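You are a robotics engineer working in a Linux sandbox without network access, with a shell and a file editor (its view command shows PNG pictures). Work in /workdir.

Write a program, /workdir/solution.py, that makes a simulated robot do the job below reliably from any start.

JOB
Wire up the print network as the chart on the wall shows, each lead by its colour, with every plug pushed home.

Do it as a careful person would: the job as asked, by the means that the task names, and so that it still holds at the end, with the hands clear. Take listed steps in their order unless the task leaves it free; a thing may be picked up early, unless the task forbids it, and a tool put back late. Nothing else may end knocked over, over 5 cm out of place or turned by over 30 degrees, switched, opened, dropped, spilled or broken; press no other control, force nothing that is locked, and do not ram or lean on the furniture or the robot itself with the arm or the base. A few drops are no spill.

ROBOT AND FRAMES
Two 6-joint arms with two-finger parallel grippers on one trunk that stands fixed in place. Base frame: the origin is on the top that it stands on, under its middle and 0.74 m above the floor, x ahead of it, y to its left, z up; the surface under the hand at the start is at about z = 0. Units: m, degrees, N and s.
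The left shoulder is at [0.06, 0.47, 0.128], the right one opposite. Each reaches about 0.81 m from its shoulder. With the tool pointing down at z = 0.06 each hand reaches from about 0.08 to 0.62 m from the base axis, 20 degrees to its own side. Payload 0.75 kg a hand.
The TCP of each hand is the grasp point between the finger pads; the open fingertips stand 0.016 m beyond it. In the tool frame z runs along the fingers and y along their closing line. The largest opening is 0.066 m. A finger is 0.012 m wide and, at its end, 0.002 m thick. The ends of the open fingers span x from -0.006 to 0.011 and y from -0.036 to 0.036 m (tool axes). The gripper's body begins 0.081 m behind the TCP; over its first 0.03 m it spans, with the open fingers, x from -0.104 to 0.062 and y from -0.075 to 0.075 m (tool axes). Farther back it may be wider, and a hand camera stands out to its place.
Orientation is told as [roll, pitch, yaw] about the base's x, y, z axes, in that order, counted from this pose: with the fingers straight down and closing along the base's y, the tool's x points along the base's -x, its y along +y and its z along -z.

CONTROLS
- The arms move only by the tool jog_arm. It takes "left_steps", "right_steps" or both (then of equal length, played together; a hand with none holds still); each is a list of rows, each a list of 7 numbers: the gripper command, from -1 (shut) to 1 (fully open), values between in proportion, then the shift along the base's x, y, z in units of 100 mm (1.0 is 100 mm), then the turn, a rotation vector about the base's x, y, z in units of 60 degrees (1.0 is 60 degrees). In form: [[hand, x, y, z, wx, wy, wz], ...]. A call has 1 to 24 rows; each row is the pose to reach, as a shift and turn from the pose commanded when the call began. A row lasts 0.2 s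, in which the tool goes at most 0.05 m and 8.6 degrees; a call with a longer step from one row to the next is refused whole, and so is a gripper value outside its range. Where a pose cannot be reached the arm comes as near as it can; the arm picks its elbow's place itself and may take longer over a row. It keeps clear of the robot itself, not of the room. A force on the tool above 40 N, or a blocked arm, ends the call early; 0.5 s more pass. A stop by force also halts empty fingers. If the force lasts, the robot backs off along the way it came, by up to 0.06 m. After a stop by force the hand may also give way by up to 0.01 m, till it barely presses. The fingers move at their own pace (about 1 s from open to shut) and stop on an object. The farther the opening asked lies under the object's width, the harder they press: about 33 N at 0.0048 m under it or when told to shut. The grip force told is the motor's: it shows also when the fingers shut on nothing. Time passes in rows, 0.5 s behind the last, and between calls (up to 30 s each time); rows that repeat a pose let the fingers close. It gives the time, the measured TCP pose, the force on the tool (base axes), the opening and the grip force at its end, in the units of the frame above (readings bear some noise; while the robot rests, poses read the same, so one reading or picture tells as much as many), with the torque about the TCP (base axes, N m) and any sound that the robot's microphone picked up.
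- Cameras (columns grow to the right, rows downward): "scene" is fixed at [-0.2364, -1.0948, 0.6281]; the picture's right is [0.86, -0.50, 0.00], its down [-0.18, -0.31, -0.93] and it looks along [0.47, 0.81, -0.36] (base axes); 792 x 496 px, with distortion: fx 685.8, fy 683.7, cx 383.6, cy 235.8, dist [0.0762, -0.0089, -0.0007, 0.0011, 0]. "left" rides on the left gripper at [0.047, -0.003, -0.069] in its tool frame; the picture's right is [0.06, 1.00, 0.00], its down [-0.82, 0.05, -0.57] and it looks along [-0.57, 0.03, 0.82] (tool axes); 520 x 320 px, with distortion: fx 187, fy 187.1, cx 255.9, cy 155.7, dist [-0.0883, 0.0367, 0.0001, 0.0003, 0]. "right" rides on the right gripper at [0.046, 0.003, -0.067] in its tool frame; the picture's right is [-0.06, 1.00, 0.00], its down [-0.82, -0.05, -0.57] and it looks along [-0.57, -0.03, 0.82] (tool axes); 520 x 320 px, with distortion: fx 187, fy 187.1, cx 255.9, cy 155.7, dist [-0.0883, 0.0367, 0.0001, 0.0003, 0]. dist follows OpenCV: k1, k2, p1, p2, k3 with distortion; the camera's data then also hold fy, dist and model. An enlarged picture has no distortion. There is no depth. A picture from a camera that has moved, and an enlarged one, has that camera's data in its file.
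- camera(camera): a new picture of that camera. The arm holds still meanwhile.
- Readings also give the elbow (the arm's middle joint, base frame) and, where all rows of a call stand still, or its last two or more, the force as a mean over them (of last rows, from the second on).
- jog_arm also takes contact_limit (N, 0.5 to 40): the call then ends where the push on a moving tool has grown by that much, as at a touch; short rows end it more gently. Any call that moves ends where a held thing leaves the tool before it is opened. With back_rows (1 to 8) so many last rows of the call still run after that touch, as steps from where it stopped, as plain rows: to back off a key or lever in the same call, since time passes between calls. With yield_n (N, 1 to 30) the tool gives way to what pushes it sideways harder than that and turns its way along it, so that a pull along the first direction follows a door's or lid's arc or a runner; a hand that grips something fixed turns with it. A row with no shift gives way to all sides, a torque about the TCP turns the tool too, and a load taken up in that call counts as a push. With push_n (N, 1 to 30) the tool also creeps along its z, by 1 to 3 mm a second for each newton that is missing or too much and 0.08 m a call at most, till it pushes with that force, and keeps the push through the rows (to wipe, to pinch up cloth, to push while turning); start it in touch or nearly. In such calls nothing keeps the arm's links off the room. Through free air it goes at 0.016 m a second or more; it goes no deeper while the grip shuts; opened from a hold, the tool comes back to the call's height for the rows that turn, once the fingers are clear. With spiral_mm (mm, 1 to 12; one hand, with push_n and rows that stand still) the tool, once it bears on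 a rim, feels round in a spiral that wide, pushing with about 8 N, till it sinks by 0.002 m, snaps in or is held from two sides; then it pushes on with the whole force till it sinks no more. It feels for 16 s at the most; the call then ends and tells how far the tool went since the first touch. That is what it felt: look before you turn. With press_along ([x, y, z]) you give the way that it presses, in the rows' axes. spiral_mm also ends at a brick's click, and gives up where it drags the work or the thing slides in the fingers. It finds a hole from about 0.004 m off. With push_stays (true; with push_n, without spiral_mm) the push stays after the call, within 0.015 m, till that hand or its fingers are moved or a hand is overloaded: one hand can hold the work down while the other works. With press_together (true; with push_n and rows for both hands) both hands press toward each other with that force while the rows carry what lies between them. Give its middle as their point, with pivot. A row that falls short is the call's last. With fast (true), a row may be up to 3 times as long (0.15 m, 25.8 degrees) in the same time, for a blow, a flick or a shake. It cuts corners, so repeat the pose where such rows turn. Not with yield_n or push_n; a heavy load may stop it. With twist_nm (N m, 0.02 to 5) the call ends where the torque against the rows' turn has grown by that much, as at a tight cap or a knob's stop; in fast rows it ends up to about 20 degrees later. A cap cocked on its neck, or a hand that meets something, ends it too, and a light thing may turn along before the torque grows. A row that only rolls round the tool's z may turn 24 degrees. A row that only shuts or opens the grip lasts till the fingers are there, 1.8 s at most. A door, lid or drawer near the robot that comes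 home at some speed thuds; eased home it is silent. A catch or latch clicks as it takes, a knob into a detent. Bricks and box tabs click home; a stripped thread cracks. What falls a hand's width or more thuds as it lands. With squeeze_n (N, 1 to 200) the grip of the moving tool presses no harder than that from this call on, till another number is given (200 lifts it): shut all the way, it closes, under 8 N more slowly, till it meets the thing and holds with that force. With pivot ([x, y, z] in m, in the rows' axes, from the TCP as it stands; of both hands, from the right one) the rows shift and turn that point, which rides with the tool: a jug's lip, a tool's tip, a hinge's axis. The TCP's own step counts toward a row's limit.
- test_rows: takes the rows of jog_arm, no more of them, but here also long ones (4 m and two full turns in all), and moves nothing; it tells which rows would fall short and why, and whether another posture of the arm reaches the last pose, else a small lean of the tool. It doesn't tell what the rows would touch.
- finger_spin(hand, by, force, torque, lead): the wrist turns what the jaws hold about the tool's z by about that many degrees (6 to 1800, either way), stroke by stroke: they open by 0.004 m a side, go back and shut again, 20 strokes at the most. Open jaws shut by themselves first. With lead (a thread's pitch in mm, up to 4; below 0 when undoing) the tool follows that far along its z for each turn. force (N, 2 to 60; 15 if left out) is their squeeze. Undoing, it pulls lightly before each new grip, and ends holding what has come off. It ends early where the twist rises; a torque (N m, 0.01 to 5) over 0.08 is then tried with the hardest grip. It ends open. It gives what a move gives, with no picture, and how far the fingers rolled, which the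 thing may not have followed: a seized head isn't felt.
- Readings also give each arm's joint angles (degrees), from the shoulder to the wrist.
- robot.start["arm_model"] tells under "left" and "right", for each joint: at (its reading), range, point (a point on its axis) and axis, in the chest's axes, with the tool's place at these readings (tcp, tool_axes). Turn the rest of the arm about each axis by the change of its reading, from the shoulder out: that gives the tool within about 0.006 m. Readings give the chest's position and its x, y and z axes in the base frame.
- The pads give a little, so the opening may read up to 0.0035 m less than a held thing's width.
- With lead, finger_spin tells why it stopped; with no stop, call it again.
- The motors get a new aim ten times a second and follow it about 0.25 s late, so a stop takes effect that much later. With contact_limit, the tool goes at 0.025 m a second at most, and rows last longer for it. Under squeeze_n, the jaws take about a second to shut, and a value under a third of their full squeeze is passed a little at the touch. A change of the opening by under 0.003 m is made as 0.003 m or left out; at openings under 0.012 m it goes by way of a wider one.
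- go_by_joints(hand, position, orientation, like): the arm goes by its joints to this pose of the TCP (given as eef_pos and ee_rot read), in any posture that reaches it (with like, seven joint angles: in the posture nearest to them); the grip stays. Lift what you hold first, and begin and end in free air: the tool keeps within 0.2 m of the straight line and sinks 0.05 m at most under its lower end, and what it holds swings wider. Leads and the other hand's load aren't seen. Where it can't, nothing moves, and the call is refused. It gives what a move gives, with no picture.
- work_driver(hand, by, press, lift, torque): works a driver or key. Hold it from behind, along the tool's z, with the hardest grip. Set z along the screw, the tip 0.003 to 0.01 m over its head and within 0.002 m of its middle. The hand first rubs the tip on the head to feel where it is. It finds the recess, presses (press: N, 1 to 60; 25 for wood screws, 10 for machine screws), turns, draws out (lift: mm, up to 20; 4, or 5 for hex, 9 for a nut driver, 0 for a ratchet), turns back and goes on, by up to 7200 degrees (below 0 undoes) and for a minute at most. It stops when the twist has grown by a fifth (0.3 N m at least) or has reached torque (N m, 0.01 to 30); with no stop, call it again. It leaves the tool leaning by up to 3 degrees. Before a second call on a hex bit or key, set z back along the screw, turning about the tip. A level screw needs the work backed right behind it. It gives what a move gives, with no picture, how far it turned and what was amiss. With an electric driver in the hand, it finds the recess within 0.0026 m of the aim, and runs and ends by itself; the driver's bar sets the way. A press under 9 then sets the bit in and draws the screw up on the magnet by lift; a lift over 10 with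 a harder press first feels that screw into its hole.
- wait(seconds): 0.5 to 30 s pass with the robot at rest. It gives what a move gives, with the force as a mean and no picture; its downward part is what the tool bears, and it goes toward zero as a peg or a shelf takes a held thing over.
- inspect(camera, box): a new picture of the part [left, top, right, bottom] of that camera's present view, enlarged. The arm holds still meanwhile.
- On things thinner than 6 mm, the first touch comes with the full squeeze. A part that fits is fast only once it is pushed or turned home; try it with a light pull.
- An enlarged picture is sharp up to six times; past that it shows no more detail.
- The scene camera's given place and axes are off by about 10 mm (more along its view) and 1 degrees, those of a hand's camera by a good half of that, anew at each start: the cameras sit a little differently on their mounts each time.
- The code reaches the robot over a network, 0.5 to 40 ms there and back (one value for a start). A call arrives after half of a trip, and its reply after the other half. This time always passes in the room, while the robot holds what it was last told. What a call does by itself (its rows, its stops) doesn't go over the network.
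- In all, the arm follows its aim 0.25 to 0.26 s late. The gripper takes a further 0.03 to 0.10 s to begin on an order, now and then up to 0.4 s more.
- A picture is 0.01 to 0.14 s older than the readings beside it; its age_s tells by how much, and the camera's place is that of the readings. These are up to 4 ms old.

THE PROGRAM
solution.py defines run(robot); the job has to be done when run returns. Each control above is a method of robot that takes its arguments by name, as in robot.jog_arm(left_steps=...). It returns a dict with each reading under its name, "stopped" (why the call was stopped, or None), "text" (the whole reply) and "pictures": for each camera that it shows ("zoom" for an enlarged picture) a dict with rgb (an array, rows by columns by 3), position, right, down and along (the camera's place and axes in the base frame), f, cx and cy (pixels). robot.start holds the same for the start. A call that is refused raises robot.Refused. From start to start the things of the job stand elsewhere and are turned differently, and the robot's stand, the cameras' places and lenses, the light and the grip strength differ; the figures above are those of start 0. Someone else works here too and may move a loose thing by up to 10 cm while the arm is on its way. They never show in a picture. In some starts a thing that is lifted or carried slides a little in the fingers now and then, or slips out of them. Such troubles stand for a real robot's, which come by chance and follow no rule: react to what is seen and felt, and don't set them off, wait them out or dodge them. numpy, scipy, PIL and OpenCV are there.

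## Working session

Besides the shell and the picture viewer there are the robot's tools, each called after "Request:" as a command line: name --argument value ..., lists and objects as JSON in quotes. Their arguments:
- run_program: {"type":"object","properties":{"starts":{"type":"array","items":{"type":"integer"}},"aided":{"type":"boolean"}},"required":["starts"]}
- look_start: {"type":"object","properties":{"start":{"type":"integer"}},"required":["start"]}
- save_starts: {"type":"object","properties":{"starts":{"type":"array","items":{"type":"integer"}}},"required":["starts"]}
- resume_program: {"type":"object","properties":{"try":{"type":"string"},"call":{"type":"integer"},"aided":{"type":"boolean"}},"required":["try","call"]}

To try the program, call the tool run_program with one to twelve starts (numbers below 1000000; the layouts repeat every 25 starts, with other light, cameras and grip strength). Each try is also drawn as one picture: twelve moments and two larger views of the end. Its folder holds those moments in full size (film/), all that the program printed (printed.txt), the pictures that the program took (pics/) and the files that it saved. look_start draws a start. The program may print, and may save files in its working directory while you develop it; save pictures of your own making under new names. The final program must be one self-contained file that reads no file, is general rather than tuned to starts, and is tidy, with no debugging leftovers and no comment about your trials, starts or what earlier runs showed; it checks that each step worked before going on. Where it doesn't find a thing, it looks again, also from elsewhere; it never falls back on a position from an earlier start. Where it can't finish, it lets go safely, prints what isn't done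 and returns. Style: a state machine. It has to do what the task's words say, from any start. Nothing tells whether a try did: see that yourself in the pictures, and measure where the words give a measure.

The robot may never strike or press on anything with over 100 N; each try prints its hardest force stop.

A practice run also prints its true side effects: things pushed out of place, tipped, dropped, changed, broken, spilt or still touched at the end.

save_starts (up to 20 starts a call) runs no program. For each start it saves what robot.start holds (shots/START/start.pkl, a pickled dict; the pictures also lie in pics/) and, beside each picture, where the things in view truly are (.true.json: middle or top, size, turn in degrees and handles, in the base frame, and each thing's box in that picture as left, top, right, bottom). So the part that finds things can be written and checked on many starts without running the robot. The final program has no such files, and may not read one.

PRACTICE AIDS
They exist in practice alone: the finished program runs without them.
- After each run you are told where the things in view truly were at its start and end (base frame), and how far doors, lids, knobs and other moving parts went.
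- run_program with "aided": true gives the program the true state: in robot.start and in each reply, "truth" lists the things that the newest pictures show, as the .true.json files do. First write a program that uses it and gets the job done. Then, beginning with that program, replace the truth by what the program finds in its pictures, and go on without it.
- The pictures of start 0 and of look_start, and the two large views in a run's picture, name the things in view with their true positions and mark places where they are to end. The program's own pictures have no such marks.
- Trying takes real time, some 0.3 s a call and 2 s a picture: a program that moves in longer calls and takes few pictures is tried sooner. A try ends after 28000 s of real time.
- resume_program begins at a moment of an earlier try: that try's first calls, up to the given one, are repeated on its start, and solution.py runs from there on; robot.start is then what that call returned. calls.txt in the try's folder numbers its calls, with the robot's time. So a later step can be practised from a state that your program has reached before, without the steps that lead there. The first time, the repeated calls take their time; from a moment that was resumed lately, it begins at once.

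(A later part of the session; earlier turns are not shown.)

```bash
cd /workdir && cat src/50_arm* && cat build.py shim.py ed.py
```

```text
# ---------------------------------------------------------------------------------------------
# The arms
# ---------------------------------------------------------------------------------------------

JOINTS = [0, 1, 3, 4, 5, 6]                                     # the reading at index 2 never moves
STIFFNESS = np.array([70, 230, 260, 50, 90, 10.0])              # N m per radian
FULL_GAP = 66 * MM
MOST_GIVE = 56 * MM                                             # any farther off its aim, an arm is stopped
SIDE_LIMIT = 0.525                                              # in the row's frame; the side wall is just beyond


class Kinematics:
    def __init__(self, model, chest):
        self.zero = np.radians(model["at"])[JOINTS]
        self.limits = np.radians(model["range"])[JOINTS]
        self.points = np.array(model["point"])[JOINTS] + chest
        self.axes = unit(np.array(model["axis"], float)[JOINTS])
        self.cross = np.array([np.cross(np.eye(3), axis) for axis in self.axes])
        axes = Rotation.from_matrix(np.transpose(model["tool_axes"])).as_matrix()
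        self.rest = frame(axes, np.add(model["tcp"], chest))

    def chain(self, joints):
        """The tool's pose, its Jacobian, and the places of the joints."""
        angles = (joints - self.zero)[:, None, None]
        turns = np.eye(3) + np.sin(angles) * self.cross + (1 - np.cos(angles)) * self.cross @ self.cross
        pose, points, axes = np.eye(4), np.empty((6, 3)), np.empty((6, 3))
        for i, rotation in enumerate(turns):
            points[i], axes[i] = apply(pose, self.points[i]), pose[:3, :3] @ self.axes[i]
            pose = pose @ frame(rotation, self.points[i] - rotation @ self.points[i])
        pose = pose @ self.rest
        return pose, np.vstack([np.cross(axes, pose[:3, 3] - points).T, axes.T]), points

    def tool(self, joints):
        return self.chain(joints)[0]

    def upper_arm_corners(self, joints):
        """The two corners behind the elbow, which swing outward when the arm leans back."""
        across = turn(self.axes[0] * (joints[0] - self.zero[0])) @ self.axes[1]
        back = np.cross([0, 0, 1], across) * (0.025 - 0.3 * np.sin(joints[1]))
        return self.points[0] + back + np.outer([0.05, -0.05], across)

    def friction(self, joints):
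        """How far each joint trails its aim. The shoulder's share grows with the arm's reach."""
        places = self.chain(joints)[2]
        reach = np.linalg.norm(places[4, :2] - places[0, :2])
        return np.array([0.12, 1.65 * reach, 0.33, 0.1, 0.13, 0.09]) * DEG

    def solve(self, goal, joints):
        """The joints next to the given ones that bring the tool to the goal, or None."""
        for _ in range(40):
            pose, jacobian, _ = self.chain(joints)
            error = between(pose, goal)
            if np.abs(error).max() < 1e-6:
                return joints
            step = np.linalg.solve(jacobian.T @ jacobian + 1e-7 * np.eye(6), jacobian.T @ error)
            joints = joints + step * min(1, 0.3 / np.abs(step).max())
        return None


class Calibration:
    """A Kalman filter for where a hand truly is in the row's frame, given the motors' readings."""

    ROW, OFFSETS, BACKLASH, MOUNT, DRIFT = slice(0, 3), slice(3, 9), slice(9, 15), slice(15, 21), slice(21, 27)
    DRIFT_SPREAD = spread(0.7, 0.2)

    def __init__(self, kinematics, tool_in_camera):
        self.kinematics = kinematics
        self.tool_in_camera, self.camera_in_tool = tool_in_camera, inverse(tool_in_camera)
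        self.state = np.zeros(27)
        self.state[self.ROW] = 0.48, 0.06, 0
        self.covariance = block_diag(
            np.diag([0.06, 0.06, 2 * DEG]) ** 2, np.diag(np.array([0.5, 1, 1, 2.5, 2.5, 2.5]) * DEG) ** 2,
            np.diag(np.array([0.1, 0.05, 0.05, 0.2, 0.1, 0.15]) * DEG) ** 2, spread(0.7, 0.3),
            self.DRIFT_SPREAD)

    def row(self, state=None):
        x, y, yaw = (self.state if state is None else state)[self.ROW]
        return frame(turn([0, 0, yaw]), [x, y, 0])

    def true_joints(self, joints, lean, state):
        return joints + state[self.OFFSETS] - state[self.BACKLASH] * lean

    def camera(self, joints, lean, state=None):
        state = self.state if state is None else state
        tool = inverse(self.row(state)) @ self.kinematics.tool(self.true_joints(joints, lean, state))
        return moved(tool @ moved(self.camera_in_tool, state[self.MOUNT]), state[self.DRIFT])

    def joints_for(self, tool, joints, lean):
        """The readings at which the tool truly has this pose, or None if it can't."""
        state = self.state
        camera = moved(tool @ inverse(self.tool_in_camera), -state[self.DRIFT])
        goal = self.row() @ camera @ inverse(moved(self.camera_in_tool, state[self.MOUNT]))
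        start = self.true_joints(joints, lean, state)
        solved = self.kinematics.solve(goal, start)
        return None if solved is None else joints + solved - start

    def travelled(self, distance):
        kept = np.exp(-distance / 0.15)
        self.state[self.DRIFT] *= kept
        self.covariance[self.DRIFT] *= kept
        self.covariance[:, self.DRIFT] *= kept
        self.covariance[self.DRIFT, self.DRIFT] += self.DRIFT_SPREAD * (1 - kept ** 2)

    def predict(self, joints, lean):
        """The camera's pose, its covariance, and its Jacobian with regard to the state."""
        camera = self.camera(joints, lean)
        jacobian = np.column_stack([between(camera, self.camera(joints, lean, self.state + nudge))
                                    for nudge in 1e-5 * np.eye(len(self.state))]) / 1e-5
        return camera, jacobian @ self.covariance @ jacobian.T, jacobian

    def correct(self, joints, lean, seen, information, doubt):
        """Takes in the camera's pose as fitted to a picture, with the prediction as its prior."""
        information = np.linalg.solve(np.eye(6) + information @ doubt, information)
        for _ in range(3):
            camera, covariance, jacobian = self.predict(joints, lean)
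            shared = self.covariance @ jacobian.T
            self.state += shared @ np.linalg.solve(covariance, between(camera, seen))
        self.covariance -= shared @ np.linalg.solve(np.eye(6) + information @ covariance, information) @ shared.T
        self.covariance = (self.covariance + self.covariance.T) / 2


def hand_points(gap):
    """Points on the outside of a hand in tool axes; the first four are the fingertips."""
    half = gap / 2 / MM
    side = np.array([[7.4, half, 16], [-2.9, half, 16], [-11, half + 2, -7], [-20, half + 5, -35],
                     [-22, half + 42, -70], [18, half + 42, -55], [-25, 77, -85], [25, 77, -85], [-30, 50, -85],
                     [62, 30, -85], [-66, 21, -95], [-102, 21, -96], [-111, 21, -117]])
    return np.stack([side, side * [1, -1, 1]], axis=1).reshape(-1, 3) * MM


def finger_distance(tool, gap, points):
    """About how far the nearest of the points is from the wedge that the two fingers span."""
    x, y, z = apply(inverse(tool), points).T
    back = np.maximum(16 * MM - z, 0)
    beyond = [z - 16 * MM, np.abs(y) - gap / 2 - 0.62 * back, -3 * MM - back / 3 - x, x - 7.5 * MM - back / 6]
    return np.max(beyond, axis=0).min()


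def device_distance(points):
    """How far each point (row frame) is from the nearest device."""
    middles = np.array([-device.middle for device in DEVICES]) * MM
    sizes = np.array([[device.width / 2, device.top] for device in DEVICES]) * MM
    beyond = np.stack(np.broadcast_arrays(-points[:, :1], np.abs(points[:, 1:2] - middles) - sizes[:, 0],
                                          points[:, 2:] - sizes[:, 1]), axis=-1)
    return (np.linalg.norm(np.maximum(beyond, 0), axis=-1) + np.minimum(beyond.max(axis=-1), 0)).min(axis=1)


class Setback(Exception):
    """A step did not work out."""


class Unreachable(Setback):
    """The arm has no safe way to a pose."""


class Arm:
    """Moves one hand to poses in the row's frame, making up for the friction in its joints."""

    def __init__(self, robot, hand):
        self.robot, self.hand = robot, hand
        self.side = 1 if hand == "left" else -1
        self.heard = set()
        self.kinematics = Kinematics(robot.start["arm_model"][hand], robot.start["chest position"])
        self.take_in(robot.start)
        self.aim = self.joints
        self.opening = FULL_GAP
        whole = Picture(robot.start["pictures"][hand])
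        self.lens = whole.f, whole.centre, whole.size
        self.stated_mount = inverse(whole.read_pose) @ self.read_pose
        self.calibration = Calibration(self.kinematics, self.stated_mount)
        self.home_joints = self.joints

    def take_in(self, reply):
        self.reply = reply
        self.listen(reply)
        self.read_pose = frame(tool_axes(self.reading("ee_rot")), self.reading("eef_pos"))
        coarse = np.radians(self.reading("joint angles"))[JOINTS]
        fine = self.kinematics.solve(self.read_pose, coarse)
        self.joints = coarse if fine is None or np.abs(fine - coarse).max() > DEG else fine
        self.friction = self.kinematics.friction(self.joints)

    def listen(self, reply):
        """Notes the snap of a plug that goes home and the pop of one that comes out."""
        lines = [line for line in reply.get("text", "").splitlines() if line.startswith("heard")]
        self.heard |= {sound for sound in ("snap", "pop") for line in lines if sound in line}

    def reading(self, name):
        return np.array(self.reply[f"{self.hand}_{name}"])

    @property
    def gap(self):
        return float(self.reading("finger_gap"))

    @property
    def lean(self):
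        """For each joint, from -1 to 1: the side on which friction holds it off its aim."""
        return np.clip((self.aim - self.joints) / self.friction, -1, 1)

    @property
    def camera(self):
        return self.calibration.camera(self.joints, self.lean)

    @property
    def tool(self):
        return self.camera @ self.calibration.tool_in_camera

    @property
    def shoulder(self):
        return apply(inverse(self.calibration.row()), self.kinematics.points[0])

    def ease(self, tool, joints, opening):
        """1 for a posture well clear of the joints' limits and of the room, below 0 for a bad one."""
        limits = self.kinematics.limits
        points = apply(tool, hand_points(opening))
        upper_arm = apply(inverse(self.calibration.row()), self.kinematics.upper_arm_corners(joints))
        return min(1, (joints[2] - 14 * DEG) / (25 * DEG), (joints[4] - 7 * DEG) / (15 * DEG),
                   np.min(np.minimum(joints - limits[:, 0], limits[:, 1] - joints)) / (8 * DEG) - 0.2,
                   (SIDE_LIMIT - max(points[:, 1].max(), upper_arm[:, 1].max())) / 0.015,
                   device_distance(points[6:]).min() / 0.012 - 0.3, points[6:, 2].min() / 0.012 - 0.5)

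    def posture(self, tool):
        return self.calibration.joints_for(tool, self.home_joints, np.zeros(6))

    def ease_at(self, tool, opening=None):
        joints = self.posture(tool)
        return -9 if joints is None else self.ease(tool, joints, self.opening if opening is None else opening)

    def first_reachable(self, *poses):
        return next((pose for pose in poses if self.ease_at(pose) > 0.1), poses[-1])

    def viewpoint(self, target, distance, below, tilts, yaws=(0, 20, -20, 40, -40)):
        """A pose from which the target shows `below` degrees under the picture's middle, or None."""
        in_tool = apply(inverse(self.calibration.tool_in_camera),
                        distance * np.array([0, -np.sin(below * DEG), np.cos(below * DEG)]))
        for yaw in yaws:
            for tilt in tilts:
                axes = tilted(tilt, -yaw * self.side)
                pose = frame(axes, target - axes @ in_tool)
                if self.ease_at(pose, FULL_GAP) > 0.5:
                    return pose
        return None

    def plan(self, goals, stride=0.03):
        """The joints' aims, row by row, for straight moves through the goals."""
        pose, joints, lean, aims = self.tool, self.joints, self.lean, []
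        least = min(-0.1, self.ease(pose, joints, self.opening) - 0.3)
        for goal in goals:
            step = between(pose, goal)
            count = int(max(np.linalg.norm(step[:3]) / stride, np.linalg.norm(step[3:]) / (5 * DEG))) + 1
            for k in range(1, count + 1):
                tool = moved(pose, step * k / count)
                ahead = self.calibration.joints_for(tool, joints, lean)
                if ahead is None or self.ease(tool, ahead, self.opening) < least:
                    raise Unreachable("no straight way")
                joints, lean = ahead, np.clip(lean + (ahead - joints) / (0.03 * DEG), -1, 1)
                aims.append(joints + lean * self.kinematics.friction(joints))
            pose = goal
        return aims

    def plan_by_joints(self, postures):
        """The joints' aims for a move through the postures that keeps clear of table and devices."""
        path, aims = [self.joints], []
        for posture in postures:
            way = posture - path[-1]
            for joints in np.linspace(path[-1], posture, int(np.abs(way).max() / (4 * DEG)) + 2)[1:]:
                path.append(joints)
                aims.append(joints + np.sign(way) * self.kinematics.friction(joints))
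        tools = [self.calibration.camera(joints, 0) @ self.calibration.tool_in_camera for joints in path]
        room = np.array([[self.ease(tool, joints, self.opening) / 30, tool[2, 3], device_distance(tool[None, :3, 3])[0]]
                         for tool, joints in zip(tools, path)])
        if (room.min(axis=0) < np.min([room[0], room[-1], [0, 0.1, 0.07]], axis=0) - 0.01).any():
            raise Unreachable("no clear way")
        return aims

    def play(self, aims, touching=False, **options):
        """Takes the joints' aims through the given ones. Only a move in touch may be stopped early."""
        rows = []
        for before, after in zip([self.aim, *aims], aims):
            step = between(self.kinematics.tool(before), self.kinematics.tool(after))
            count = int(max(np.linalg.norm(step[:3]) / 0.045, np.linalg.norm(step[3:]) / (8 * DEG))) + 1
            rows += list(np.linspace(before, after, count + 1)[1:])
        for first in range(0, len(rows), 24):
            origin, read_before = self.kinematics.tool(self.aim), self.read_pose
            part, lean = rows[first:first + 24], self.lean
            for step in np.diff([self.aim, *part], axis=0):
                lean = np.clip(lean + step / self.friction, -1, 1)
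            steps = [[2 * self.opening / FULL_GAP - 1,
                      *(between(origin, self.kinematics.tool(aim)) / ([0.1] * 3 + [60 * DEG] * 3)).tolist()]
                     for aim in part]
            self.take_in(self.robot.jog_arm(**{f"{self.hand}_steps": steps}, **options))
            step = between(read_before, self.read_pose)
            self.calibration.travelled(np.linalg.norm(step[:3]) + 0.2 * np.linalg.norm(step[3:]) + MM)
            stopped = self.reply["stopped"]
            self.aim = self.joints if stopped else part[-1]
            if stopped and touching:
                return stopped
            if stopped:
                raise Setback(stopped)
            if not touching:
                self.aim = self.joints + lean * self.friction
        return None

    def move(self, *goals, stride=0.03, rest=0):
        aims = self.plan(goals, stride)
        self.play(aims + aims[-1:] * rest)

    def travel(self, goal, opening=None):
        """Goes to a pose in free air: straight if it can, else by the joints."""
        self.opening = self.opening if opening is None else opening
        end = self.posture(goal)
        if end is None or self.ease(goal, end, self.opening) < -0.1:
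            raise Unreachable("out of reach")
        for planner, way in ((self.plan, [goal]), (self.plan_by_joints, [end]),
                             (self.plan_by_joints, [self.home_joints, end])):
            with suppress(Unreachable):
                aims = planner(way)
                return self.play(aims + aims[-1:])
        raise Unreachable("no way there")

    def grip(self, opening):
        self.opening = opening
        self.play([self.aim])

    def relax(self):
        """Takes the load off a tool that is in touch."""
        self.play([self.joints], touching=True)

    def jacobian_at(self, point):
        """The Jacobian, in the row's axes, of the tool's pose about a point given in the tool's frame."""
        jacobian = np.kron(np.eye(2), self.calibration.row()[:3, :3].T) @ self.kinematics.chain(self.joints)[1]
        jacobian[:3] += np.cross(jacobian[3:].T, self.tool[:3, :3] @ point).T
        return jacobian

    def edge_forward(self, goal, tip):
        """One small step toward the goal that lines up a tip (tool frame) across the row's x.

        Shoulder and elbow keep their direction, since turning back costs them millimetres.
        """
        jacobian = self.jacobian_at(tip)
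        error = np.r_[apply(goal, tip) - apply(self.tool, tip), between(self.tool, goal)[3:]]
        weights = 1 / np.array([1.2 * MM, 0.2 * MM, 0.2 * MM, 0.7 * DEG, 0.7 * DEG, 0.7 * DEG])
        forward = np.linalg.lstsq(jacobian, np.eye(6)[0])[0] * [0, 1, 1, 0, 0, 0]
        bounds = np.where(forward > 0, 0, -np.inf), np.where(forward < 0, 0, np.inf)
        step = lsq_linear(jacobian * weights[:, None], error * weights, bounds).x
        lean = np.clip(self.lean + step / (0.03 * DEG), -1, 1)
        self.play([self.joints + step + lean * self.friction])

    def feel_for_hole(self, radius):
        """Presses lightly along the row's x and feels round. Returns whether the tool sank in."""
        stopped = self.play([self.aim] * 2, touching=True, push_n=6, spiral_mm=radius,
                            press_along=self.calibration.row()[:3, 0].tolist())
        if not stopped:     # a stop at a touch is what sets the commanded pose back on the tool
            forward = np.linalg.lstsq(self.jacobian_at(np.zeros(3)), np.eye(6)[0])[0]
            self.play([self.aim + forward * way for way in np.arange(4, 17, 4) * MM], touching=True, contact_limit=1)
        return "sank" in (stopped or "")

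    def press(self, goal, tip, force):
        """Aims the tool so that, held at the goal, its tip presses along the row's x with this force.

        Returns whether the force on the tool stopped the arm.
        """
        joints = self.calibration.joints_for(goal, self.joints, self.lean)
        if joints is None:
            raise Unreachable("out of reach")
        jacobian = self.jacobian_at(tip)[:3]
        give = jacobian[0] * force / STIFFNESS
        give *= min(1, MOST_GIVE / np.linalg.norm(jacobian @ give))
        return bool(self.play(list(np.linspace(self.aim, joints + give, 4)[1:]), touching=True))

    def picture(self, target, width):
        """An enlarged picture, so many of the camera's pixels wide, around a point in the row's frame."""
        f, centre, size = self.lens
        point = apply(inverse(self.camera), target)
        half = size * width / size[0] / 2
        middle = np.clip(centre + f * point[:2] / point[2], half, size - half)
        reply = self.robot.inspect(camera=self.hand, box=np.r_[middle - half, middle + half].round(1).tolist())
        self.listen(reply)
        return Picture(reply["pictures"]["zoom"])

    def look(self, target, width, ignored=(), watched=()):
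        """Takes a picture, corrects the calibration by the fronts in it, and returns it as a view.

        `ignored` and `watched` are convex things that hide the fronts; the view keeps the watched ones.
        """
        picture, calibration = self.picture(target, width), self.calibration
        prior, covariance, _ = calibration.predict(self.joints, self.lean)
        hidden = finger_mask(picture, self.gap, calibration.tool_in_camera)
        cover(hidden, picture, inverse(prior), ignored)
        covered = cover(hidden.copy(), picture, inverse(prior), watched)
        seen, information, matched = FRONTS.locate(picture, prior, covariance, covered)
        surprise = between(prior, seen) @ np.linalg.solve(covariance, between(prior, seen))
        located = len(matched) > 50 and surprise < 60
        if located:
            first = covariance[0, 0] > 0.02 ** 2
            calibration.correct(self.joints, self.lean, seen, information, spread(3, 1) if first else spread(0.15, 0.08))
        return View(picture, self.camera, hidden, len(matched) * located)
import glob,sys
def core(): return ''.join(open(f).read() for f in sorted(glob.glob('/workdir/src/*.py')))
if __name__=='__main__':
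    s=core(); open('/workdir/core.py','w').write(s)
    if len(sys.argv)>1:
        open('/workdir/solution.py','w').write(s if sys.argv[1]=='final' else s+'\n\n'+''.join(open(a).read() for a in sys.argv[1:]))
# ---- development shim: logging and checkpoints
import pickle,traceback,os,sys,json,copy
np.set_printoptions(precision=1,suppress=True,linewidth=200)
_CFG=json.load(open('/workdir/cfg.json'))
_U=np.r_[[1e3]*3,[1/DEG]*3]; _LOG=[]; _S=dict(calls=0,state='',job=None); _F=None
def _p(*a): print(*a,file=_F,flush=True)
def _e(T): return np.r_[T[:3,3]*1e3,Rotation.from_matrix(T[:3,:3]).as_euler('xyz',degrees=True)]
class _Robot:
    def __init__(s,r): s.r=r; s.start=r.start; s.Refused=r.Refused
    def __getattr__(s,n):
        f=getattr(s.r,n)
        def g(**k):
            _S['calls']+=1; r=f(**k); _S['t']=r.get('t',_S.get('t')); return r
        return g
def _wrap(cls,name,after):
    f=getattr(cls,name)
    def g(s,*a,**k):
        r=f(s,*a,**k); after(s,r,*a,**k); return r
    setattr(cls,name,g)
def _look(a,V,*x,**k):
    P=V.picture; t=_S['job'].task
    _LOG.append(dict(rgb=np.uint8(P.rgb),f=P.f,cx=P.centre[0],cy=P.centre[1],right=[1,0,0],down=[0,1,0],along=[0,0,1],position=[0,0,0],tag=_S['state'],hand=a.hand,cam=a.camera,tool=a.tool,gap=a.gap,tic=a.calibration.tool_in_camera,row=a.calibration.row(),fits=[],seated=[SOCKETS.index(s) for s in _S['job'].seated],
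        task=t and dict(colour=t.colour,kind=t.kind,held=t.held,plug=t.plug.pose,socket=t.socket and SOCKETS.index(t.socket)),truth=a.reply.get('truth')))
    _p('    pic',len(_LOG)-1,'marks',V.landmarks,_S.pop('loc',''))
_wrap(Arm,'look',_look)
def _loc(s,r,P,prior,S,h):
    d=between(prior,r[0]); _S['loc']='%d %s chi %.0f'%(len(r[2]),d*_U,d@np.linalg.solve(S,d))
_wrap(Fronts,'locate',_loc)
def _ref(V,r,colour,kind,*a,**k):
    if _LOG: _LOG[-1]['fits'].append((colour,kind,r))
_wrap(View,'refine',_ref)
_MOVES=[]
_play0=Arm.play
def _play1(a,aims,*x,**k):
    q0,a0=a.joints,a.aim
    try: r=_play0(a,aims,*x,**k)
    except Setback: _play(a,'x',aims); raise
    _MOVES.append(dict(hand=a.hand,state=_S['state'],q0=q0,a0=a0,aims=np.array(aims),q=a.joints,stopped=r,k=k,fr=a.friction,F=a.reading('force'),call=_S['calls'])); return r
Arm.play=_play1
def _play(a,r,aims,touching=False,**k):
    t=_S['job'].task; h=a.hand
    ex=[l.replace('the commanded pose is now the measured one','').replace('tool went since the first touch','went') for l in a.reply['text'].split('\n') if l and not l.startswith(('left_','right_','chest','t:','left joints','right joints','stops so far'))]
    if _S['state']=='grasp' and not r: _p('    #%d err'%_S['calls'],between(_S['job'].grasp_pose(),a.tool)[:3]*1e3,'F',a.reading('force'),'gap %.1f'%(a.gap*1e3),' '.join(ex)[:200]); return
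    if _S['state'] in ('align','enter','push','withdraw') or r or ex or _S['state'] in _CFG.get('trace',()):
        pos='tip %s'%_e(a.tool@t.held@frame(origin=(BODY/2+t.shape.nose_length,0,0))).__sub__(np.r_[t.socket.pose[:3,3]*1e3,0,0,0]) if t and t.held is not None and t.socket else 'tool %s'%(a.tool[:3,3]*1e3)
        _p('    #%d'%_S['calls'],pos,'F',a.reading('force'),'gap %.1f'%(a.gap*1e3),' '.join(ex)[:230])
_wrap(Arm,'play',_play)
_wrap(Job,'find_held',lambda j,r,*a,**k:_p('    held',_e(frame(tilted(j.task.tilt))@r[0]),'%.2f was %.2f'%r[1:],_e(frame(tilted(j.task.tilt))@j.task.held)[[0,2,4]],'gap %.1f'%(j.task.arm.gap*1e3),j.task.arm.reading('grasp_force')))
_wrap(Job,'find_in_socket',lambda j,r,v,s:_p('    INSOCKET',s.name,'yaw %.0f out %.1f score %.2f'%(heading(r.pose)/DEG,-apply(r.pose,[BODY/2,0,0])[0]*1e3,r.score)))
_wrap(View,'covered',lambda v,r,*a:_p('    covered %.2f'%r))
_wrap(Job,'after_setback',lambda j,r,s,t:_p('  !! SETBACK',s.__name__,j.task and j.task.socket.name,type(t).__name__,str(t)[:150],'->',r and r.__name__))
_ff=fit_fingers
def fit_fingers(*a): r=_ff(*a); _p('    fingers %.2f'%r[1]); return r
_tc=terminal_colours
def terminal_colours(*a): r=_tc(*a); _p('    chart',' '.join(r)); return r
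def _name(s): return getattr(s,'__name__',None)
def _dump(job,state):
    for a in (job.left,job.right): a.robot,a._r=None,a.reply; a.reply={k:v for k,v in a.reply.items() if k!='pictures'}
    tr,job.troubles=job.troubles,None
    try: b=_pk(job)
    finally:
        job.troubles=tr
        for a in (job.left,job.right): a.robot=_S['robot']; a.reply=a.__dict__.pop('_r')
    open('ck/%d.pkl'%_S['calls'],'wb').write(pickle.dumps((b,state)))
def _pk(job):
    import io
    class Pk(pickle.Pickler):
        def persistent_id(s,o):
            if isinstance(o,Socket): return ('S',SOCKETS.index(o))
            if isinstance(o,type) and o.__name__ in globals() and globals()[o.__name__] is o and o.__module__==Job.__module__: return ('C',o.__name__)
        def reducer_override(s,o):
            if type(o).__module__==Job.__module__ and not isinstance(o,type) and hasattr(o,'__dict__') and not callable(o):
                return object.__new__,(type(o),),{k:v for k,v in o.__dict__.items() if k!='_r'}
            return NotImplemented
    f=io.BytesIO(); Pk(f).dump(job); return f.getvalue()
def _unpk(b):
    import io
    class Un(pickle.Unpickler):
        def persistent_load(s,i): return SOCKETS[i[1]] if i[0]=='S' else globals()[i[1]]
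    return Un(io.BytesIO(b)).load()
class _Done(BaseException): pass
def _step(job,state):
    n=_name(state); _S['state']=n; t=job.task
    if n=='choose' and len(job.seated)>=_CFG.get('limit',99) or n==_CFG.get('until') or _S['calls']>_CFG.get('calls',1200): raise _Done
    if n=='approach': _p('==',t.colour,t.socket and t.socket.name,t.arm.hand,t.tilt,'' if t.direct else 'INDIRECT',_e(t.plug.pose),'%.2f'%t.plug.score)
    if n=='choose': _p('  loose',' '.join('%s(%s)'%(c[:3],';'.join('%.0f,%.0f,%.0f,%.1f'%(*_e(p.pose)[[0,1,5]],p.score) for p in v)) for c,v in job.loose.items() if v))
    _p('  %s #%d t=%s'%(n,_S['calls'],_S.get('t')),*(['RUNUP %.0f'%(t.run_up*1e3)] if n=='grasp' and t.run_up else []))
    _dump(job,n); return state()
if hasattr(Job,'step'): Job.step=lambda j,s:_step(j,s)
def run(robot):
    global _F
    _F=open('log.txt','w'); os.makedirs('ck',exist_ok=True); R=_S['robot']=_Robot(robot)
    try:
        if not robot.start['t']: job=_S['job']=Job(R); state=job.choose
        else:
            d,c=_CFG['resume']; b,n=pickle.load(open(f'/workdir/runs/{d}/ck/{c}.pkl','rb')); job=_S['job']=_unpk(b); _S['calls']=c
            for k,v in Job(_Robot(type('R',(),dict(start=pickle.load(open('/workdir/shots/0/start.pkl','rb')),Refused=None))())).__dict__.items(): job.__dict__.setdefault(k,v)
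            for a in (job.left,job.right): a.robot=R
            job.troubles=Setback,robot.Refused
            state=getattr(job,_CFG.get('state',n))
        if 'exec' in _CFG: exec(open('/workdir/'+_CFG['exec']).read(),dict(globals(),job=job))
        else: job.run(state)
    except _Done: pass
    except Exception: traceback.print_exc(file=_F)
    _p('END',_S.get('t'),_S['calls'],'seated',len(job.seated),'checked',len(job.checked)); pickle.dump((_LOG,{}),open('pics.pkl','wb')); pickle.dump(_MOVES,open('moves.pkl','wb'))
def sub(path,old,new,count=1):
    path='/workdir/'+{'A':'src/50_arm.py','J':'src/70_job.py','P':'src/40_plugs.py','C':'src/45_chart.py','S':'shim.py','R':'src/30_row.py','G':'src/10_geom.py','F':'src/35_fingers.py'}.get(path,path)
    s=open(path).read(); assert old in s,(path,old); open(path,'w').write(s.replace(old,new,count))
```

```bash
cd /workdir && sed -n 305,352p src/70_job.py; cat src/40_plugs.py
```

```text
    def cost(self, plug, socket):
        """Low for what is best done now. A plugged-in lead hangs over what lies before its socket."""
        colour = self.wiring[socket]
        cost = abs(plug.pose[1, 3] - socket.y) - 0.3 * (len(self.open_sockets(colour)) == 1)
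        cost += 0.5 * max(0, self.setbacks[socket] - 2) + 2 * (len(self.loose[colour]) < len(self.open_sockets(colour)))
        cord = self.cord_from(socket, plug)
        for other in (other.pose for plugs in self.loose.values() for other in plugs if other is not plug):
            cost += 2 * ramp(distance_to_grip(cord, other), 0.035, 0.012) + crowding(grasp_for(other, socket.kind, 35), [socket])
        return cost

    def pairs(self):
        """The plugs that are not home yet, each with its socket, the most pressing first."""
        pairs = []
        for colour, plugs in self.loose.items():
            sockets, plugs = self.open_sockets(colour), sorted(plugs, key=lambda plug: -plug.pose[1, 3])
            if len(plugs) == 1:
                sockets.sort(key=lambda socket: abs(socket.y - plugs[0].pose[1, 3]))
            pairs += zip(plugs, sockets)
        pairs = [(plug, socket) for socket, plug in self.proud.items()] + sorted(pairs, key=lambda pair: self.cost(*pair))
        return [(plug, socket) for plug, socket in pairs if self.setbacks[socket] < MOST_SETBACKS]

    # States

    def choose(self):
        if len(self.calibrated) < 2:
            return self.calibrate
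        if not self.wiring:
            return self.read_chart
        for arm in (self.left, self.right):
            if "pop" in arm.heard and self.seated - self.checked:
                return self.check
            arm.heard.clear()
        searches = min((self.searches[socket] for socket in self.missing()), default=MOST_SEARCHES)
        for plug, socket in self.pairs() if searches > 1 else ():
            self.task = self.task_for(plug, socket)
            if self.task is not None:
                return self.approach
        if searches < MOST_SEARCHES:
            return self.search
        return self.check if self.seated - self.checked else self.finish

    def calibrate(self):
        """Finds where one hand's camera sits, and where the row is as that arm reads it."""
        arm = self.use(self.right if self.calibrated else self.left)
        calibration, tries = arm.calibration, self.setbacks[None]
        base = inverse(calibration.row())
        arm.travel(base @ frame(tilted(-10, 15 * (tries % 3) * arm.side), [0.30 - 0.02 * (tries % 4), 0.22 * arm.side, 0.17]), 0.03)
        tool, share = fit_fingers(arm.picture(arm.tool[:3, 3], NEAR), arm.gap, arm.stated_mount)


# ---------------------------------------------------------------------------------------------
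# Plugs. A plug's frame: the middle of its body, x toward its nose, z up when it is upright.
# ---------------------------------------------------------------------------------------------

HUES = {"red": (-2, 11, 0.45), "orange": (25, 10, 0.45), "yellow": (48, 11, 0.45),     # hue, its spread,
        "green": (124, 30, 0.32), "blue": (216, 25, 0.42)}                              # least saturation
COLOURS = (*HUES, "black", "grey")
BODY = 32 * MM
CORD_LENGTH = 0.36


def rounded_box(size, radius, middle=(0, 0, 0)):
    angles = np.linspace(0, np.pi / 2, 4)
    corner = np.array([[np.cos(a) * np.cos(b), np.sin(a) * np.cos(b), np.sin(b)]
                       for a in angles for b in angles[:-1]] + [[0, 0, 1]])
    signs = grid([-1, 1], [-1, 1], [-1, 1])[:, None]
    return ((signs * (np.divide(size, 2) - radius + radius * corner)).reshape(-1, 3) + middle) * MM


def turned_part(*profile):
    return np.vstack([np.c_[np.full(24, x), circle(0, 0, 2 * radius, 24)] for x, radius in profile]) * MM


@dataclass(frozen=True)
class Shape:
    width: float
    height: float
    nose_length: float
    body: np.ndarray
    nose: np.ndarray

    @property
    def tip(self):
        return np.array([BODY / 2 + self.nose_length, 0, 0])

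    def looks(self, colour):
        """The sets of parts that may show in a lead's colour. In the shade, the metal nose is dark too."""
        return [(self.body, BOOT), (self.body, BOOT, self.nose)][:1 + (colour in ("black", "shaded grey"))]

    def hulls(self, pose):
        """Two convex solids that enclose a plug at this pose, with a little to spare."""
        return [apply(pose, np.vstack([self.body, end]) * [1.05, 1.2, 1.2]) for end in (self.nose, BOOT)]


BOOT = turned_part((-16, 4.5), (-31, 2.85))
CORD = turned_part((-29.5, 3.6), (-45, 3.6))
SPINE = grid(np.arange(-28, 14, 4), [0], [0]) * MM
SHAPES = {
    "lan": Shape(14.6 * MM, 14 * MM, 14 * MM, rounded_box((32, 14.6, 14), 1.7),
                 rounded_box((14, 11.7, 8), 0.1, (23, 0, 0))),
    "usb": Shape(16 * MM, 12 * MM, 8 * MM, rounded_box((32, 16, 12), 1.7),
                 rounded_box((8, 12, 4.5), 0.1, (20, 0, 0))),
    "dc": Shape(14 * MM, 14 * MM, 9.5 * MM, turned_part((16, 6.1), (15.7, 6.7), (15.1, 7), (-13.1, 7), (-16, 5)),
                turned_part((16, 2.75), (25.5, 2.75))),
}


@dataclass(eq=False)
class Plug:
    """A plug as it was last seen, and how clearly."""
    pose: np.ndarray
    score: float


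def separation(plug, other):
    """The least distance between the axes of two plugs."""
    return np.linalg.norm(apply(plug, SPINE)[:, None] - apply(other, SPINE), axis=2).min()


def cord_course(plug, other):
    """About where the cord runs between two plugs of one lead, as points on the table."""
    share = np.linspace(0, 1, 50)[:, None]

    def course(depth):
        a, b, d, c = (apply(pose, [-31 * MM - back, 0, 0])[:2] for pose in (plug, other) for back in (0, depth))
        return a * (1 - share) ** 3 + 3 * share * (1 - share) * (b * (1 - share) + c * share) + d * share ** 3

    return min(map(course, np.arange(0.03, 0.3, 0.015)),
               key=lambda points: abs(np.linalg.norm(np.diff(points, axis=0), axis=1).sum() - CORD_LENGTH))


def distance_to_grip(points, plug):
    """How near the points on the table come to the stretch over which the fingers take a plug."""
    return np.linalg.norm(points[:, None] - apply(plug, SPINE[1:-2])[:, :2], axis=2).min()


def silhouette(picture, pose, parts, covers, spacing):
    """Points (camera frame) on the outline of convex parts, and their outward normals in the picture.

    Points that fall inside another part or inside one of the covers are left out.
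    """
    hulls = []
    for part in (*parts, *covers):
        points = apply(pose, part)
        pixels = picture.project(points)
        ring = cv2.convexHull(pixels.astype(np.float32), returnPoints=False)[:, 0]
        ring = np.r_[ring, ring[0]]
        edges = np.diff(pixels[ring], axis=0)
        hulls.append((points[ring], pixels[ring[:-1]], edges, unit(edges[:, ::-1] * [1, -1])))
    step = spacing * picture.f / max(pose[2, 3], 0.02)
    all_points, all_normals = [], []
    for index, (corners, _, edges, normals) in enumerate(hulls[:len(parts)]):
        run = np.r_[0, np.cumsum(np.linalg.norm(edges, axis=1))]
        places = np.arange(0, run[-1], max(step, run[-1] / 300))
        points = np.column_stack([np.interp(places, run, axis) for axis in corners.T])
        pixels, free = picture.project(points), np.ones(len(points), bool)
        for _, starts, _, outward in hulls[:index] + hulls[index + 1:]:
            free &= np.max(pixels @ outward.T - np.sum(starts * outward, axis=1), axis=1) > 0.3 * step
        all_points.append(points[free])
        all_normals.append(normals[np.searchsorted(run, places[free], "right") - 1])
    return np.vstack(all_points), np.vstack(all_normals)


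class View:
    """A picture, the pose in the row's frame from which it was taken, and its colours."""

    def __init__(self, picture, camera, hidden, landmarks=0):
        self.picture, self.camera, self.to_camera = picture, camera, inverse(camera)
        self.hidden, self.landmarks = hidden, landmarks
        pixels = np.dstack(np.meshgrid(*map(np.arange, picture.size)))
        rays = np.dstack([(pixels - picture.centre) / picture.f, np.ones_like(picture.grey)]) @ camera[:3, :3].T
        ground = camera[:3, 3] + rays * camera[2, 3] / np.maximum(-rays[..., 2:], 1e-3)
        self.table = (ground[..., 0] < 0) & (np.abs(ground[..., 1] + 0.04) < 0.54) & (hidden < 0.5)
        self.relative = blurred(picture.rgb, 0.8) / self.table_colour()
        self.tone = blurred(np.sqrt(picture.rgb), 0.9)
        self.maps = {}

    def table_colour(self):
        """The colour that the bare table has, or would have, at each pixel."""
        small = cv2.resize(self.picture.rgb, None, fx=0.2, fy=0.2, interpolation=cv2.INTER_AREA)
        size, level = small.shape[1::-1], small.mean(axis=2)
        bare = cv2.resize(np.float32(self.table), size, interpolation=cv2.INTER_AREA) > 0.9
        bare &= np.ptp(small, axis=2) < 0.35 * level
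        if bare.sum() < 20:
            return np.full(3, np.percentile(level, 95), np.float32)
        bare &= level > 0.6 * np.percentile(level[bare], 80)
        sigma = np.clip(0.004 * self.picture.f / self.camera[2, 3], 4, 14)
        tint, level = small / (level[..., None] + 1), level[..., None]

        def local(values, where, alike):
            mean = usual = np.median(values[where], axis=0)
            for _ in range(3):
                weight = np.float32(where & alike(values / mean))
                mean = (blurred(values * weight[..., None], sigma).reshape(values.shape) + 0.01 * usual) \
                    / (blurred(weight, sigma)[..., None] + 0.01)
            return mean

        unclipped = bare & (small.max(axis=2) < 249)
        colour = local(level, bare, lambda ratio: ratio[..., 0] > 0.93) \
            * local(tint, unclipped if unclipped.sum() > 20 else bare, lambda ratio: np.ptp(ratio, axis=2) < 0.045)
        return cv2.resize(colour, tuple(self.picture.size))

    def likeness(self, colour):
        """From 0 to 1 at each pixel: how much it looks like a lead of this colour."""
        if colour not in self.maps:
            red, green, blue = np.moveaxis(self.relative, 2, 0)
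            level = self.relative.mean(axis=2)
            saturation = np.ptp(self.relative, axis=2) / (self.relative.max(axis=2) + 0.1)
            if colour in HUES:
                hue, width, full = HUES[colour]
                off = (np.arctan2(1.732 * (green - blue), 2 * red - green - blue) / DEG - hue + 180) % 360 - 180
                likeness = ramp(saturation, 0.12, full) * ramp(np.abs(off), 1.4 * width, 0.8 * width)
            elif colour == "black":
                likeness = ramp(level, 0.6, 0.4) * ramp(saturation, 0.3, 0.18)
            elif colour == "shaded grey":       # between the fingers its tint fades, but no other lead is near
                likeness = np.maximum(self.likeness("grey"),
                                      self.table * ramp(level, 0.75, 0.55) * ramp(saturation, 0.24, 0.16))
            else:
                tint = blurred((blue - (red + green) / 2) / (level + 0.1), 0.8)
                likeness = ramp(tint, 0.012, 0.048) * ramp(level, 0.3, 0.42) * ramp(level, 1.02, 0.95) \
                    * ramp(saturation, 0.24, 0.16)
            self.maps[colour] = np.float32(likeness)
        return self.maps[colour]

    def others(self, colour):
        """From 0 to 1 at each pixel: how much it looks like a coloured lead that is not this one."""
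        if ("not", colour) not in self.maps:
            brightest = np.max([self.likeness(other) for other in HUES if other != colour], axis=0)
            self.maps["not", colour] = ramp(brightest - self.likeness(colour), 0.3, 0.7)
        return self.maps["not", colour]

    def shows(self, points):
        """Which of the points (row frame) are in the picture and not behind the fingers."""
        points = apply(self.to_camera, points)
        pixels = self.picture.project(points)
        return self.picture.contains(pixels) & (points[:, 2] > 0) & (sample(self.hidden, pixels[None])[0] < 0.5)

    def clutter(self, points):
        """From 0 to 1: how much of any lead shows at these points (row frame) over the table."""
        leads = np.max([self.likeness(colour) for colour in COLOURS], axis=0) * self.table
        return sample(leads, self.picture.project(apply(self.to_camera, points))[None]).mean()

    def covered(self, colour, pose):
        """The share of a plug's top that does not show in the plug's colour."""
        top = apply(self.to_camera @ pose, grid(np.arange(-13, 9), [-3, 0, 3], [6]) * MM)
        return 1 - sample(self.likeness(colour), self.picture.project(top)[None]).mean()

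    def shows_plug(self, pose):
        return self.shows(apply(pose, grid([-36, -16, 0, 10], [-4, 4], [0]) * MM)).all()

    def match(self, colour, kind, pose, shifts=np.zeros((1, 3))):
        """How well a plug at this pose, moved by each of the shifts, matches the colours: up to 1."""
        return np.max([self.match_parts(colour, parts, self.to_camera @ pose, shifts @ self.camera[:3, :3])
                       for parts in SHAPES[kind].looks(colour)], axis=0)

    def match_parts(self, colour, parts, pose, shifts):
        points, normals = silhouette(self.picture, pose, parts, (CORD,), 3 * MM)
        pixels = self.picture.project(points[None] + shifts[:, None])
        across = normals * max(1.8, 1.6 * MM * self.picture.f / max(pose[2, 3], 0.02))
        likeness, others = self.likeness(colour), self.others(colour)
        known = self.picture.contains(pixels) * (1 - sample(self.hidden, pixels + across)) \
            * (1 - 0.7 * sample(others, pixels - across))
        contrast = (sample(likeness, pixels - across) - sample(likeness, pixels + across)) * known
        spine = self.picture.project(apply(pose, SPINE)[None] + shifts[:, None])
        filled = (sample(likeness, spine) + 0.7 * sample(others, spine)).mean(axis=1)
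        return contrast.sum(axis=1) / np.maximum(known.sum(axis=1), 0.6 * len(points)) * (0.4 + 0.6 * filled)

    def best_match(self, colour, kind, poses, shifts):
        scores = np.array([self.match(colour, kind, pose, shifts) for pose in poses])
        row, column = np.unravel_index(np.argmax(scores), scores.shape)
        return shifted(poses[row], shifts[column]), scores[row, column]

    def refine(self, colour, kind, pose, prior, covariance):
        """Fits a plug's outline to the edges. The covariance is in the axes of the prior pose."""
        pose, prior = self.to_camera @ pose, self.to_camera @ prior
        fits = [self.refine_parts(colour, parts, pose, prior, in_axes(covariance, prior[:3, :3]))
                for parts in SHAPES[kind].looks(colour)]
        return self.camera @ max(fits, key=lambda fit: fit[1])[0]

    def refine_parts(self, colour, parts, pose, prior, covariance):
        picture = self.picture
        per_mm = picture.f * MM / max(pose[2, 3], 0.02)
        for reach in (1.8, 1.2, 0.8, 0.5):
            points, normals = silhouette(picture, pose, parts, (CORD,), MM * max(1, 1.5 / per_mm))
            pixels, window = picture.project(points), reach * per_mm + 1
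            steps = np.arange(-int(window) - 2, int(window) + 3)
            lines = pixels[:, None] + steps[:, None] * normals[:, None]
            edge = np.linalg.norm(np.gradient(sample(self.tone, lines), axis=1), axis=2)
            aside = normals[:, None] * max(2, 0.7 * per_mm)
            leaving = sample(self.likeness(colour), lines - aside) - sample(self.likeness(colour), lines + aside)
            offsets, strength = best_offsets(np.minimum(edge, 1.5) * (0.25 + np.maximum(leaving, 0)) + 0.05 * edge,
                                             window)
            noise = max(0.7, 0.25 * per_mm)
            weights = ramp(strength, 0.04, 0.25) * picture.contains(pixels) / noise ** 2
            pose, _, fit = edge_step(picture, pose, points, normals, offsets, weights, prior, covariance,
                                     max(window, 1.5 * noise))
        strain = between(prior, pose) @ np.linalg.solve(covariance, between(prior, pose))
        return pose, np.mean(fit * weights) * noise ** 2 - strain / 200

    def trailing_cord(self, colour, pose):
        """From 0 to 1: how much it looks as if a cord left the back of a plug at this pose."""
        bends, lengths = np.meshgrid(np.arange(-48, 49, 6) * DEG, np.arange(3, 31, 3), indexing="ij")
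        points = np.dstack([-31 - lengths * np.cos(bends), lengths * np.sin(bends), -lengths / 8]) * MM
        pixels = self.picture.project(apply(self.to_camera @ pose, points))
        along = sample(self.likeness(colour), pixels) + 0.5 * sample(self.others(colour), pixels)
        along = np.where(self.picture.contains(pixels), along, 0.5)
        return min(1, 1.3 * along.mean(axis=1).max())

    def plug_score(self, colour, kind, pose):
        return self.match(colour, kind, pose)[0] * (0.65 + 0.35 * self.trailing_cord(colour, pose))

    def loose_plugs(self, colour, kind, least=0.35):
        """The plugs of a colour that lie on the table, the clearest first."""
        shape, cell = SHAPES[kind], 2 * MM
        origin = np.array([0, 0.52, shape.height / 2])
        flat, seen = self.picture.on_plane(self.likeness(colour) * self.table, self.to_camera, origin,
                                           [0, -cell, 0], [-cell, 0, 0], (560, 200))
        thick, found = blurred(flat * seen, 2.2), []
        for _ in range(8):
            _, peak, _, (column, row) = cv2.minMaxLoc(thick)
            if peak < 0.42:
                break
            cv2.circle(thick, (column, row), 9, 0, -1)
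            place = origin - np.array([row, column, 0]) * cell
            if any(np.linalg.norm(place - plug.pose[:3, 3]) < 0.02 and plug.score > 0.7 for plug in found):
                continue
            shifts = grid(*[np.arange(-12, 13, 2)] * 2, [0]) * MM
            guesses = [self.best_match(colour, kind, [frame(turn([0, 0, yaw]), place)], shifts)
                       for yaw in np.arange(-180, 180, 15) * DEG]
            pose, score = max(guesses, key=lambda guess: guess[1] * (2 + self.trailing_cord(colour, guess[0])
                                                                     + 0.15 * guess[0][0, 0]))
            if score < 0.7 * least:
                continue
            poses = [moved(pose, np.array([0, 0, 0, 0, 0, yaw])) for yaw in np.arange(-9, 10, 3) * DEG]
            pose, _ = self.best_match(colour, kind, poses, grid(*[np.arange(-2, 3)] * 2, [0]) * MM)
            pose = self.refine(colour, kind, pose, pose, spread(np.array([3, 3, 0.6]), np.array([1.5, 2, 6])))
            score = self.plug_score(colour, kind, pose)
            if score > least and pose[0, 3] < -6 * MM and self.shows_plug(pose):
                found.append(Plug(pose, score))
        distinct = []
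        for plug in sorted(found, key=lambda plug: -plug.score):
            if all(separation(plug.pose, other.pose) > 9 * MM for other in distinct):
                distinct.append(plug)
        return distinct
```

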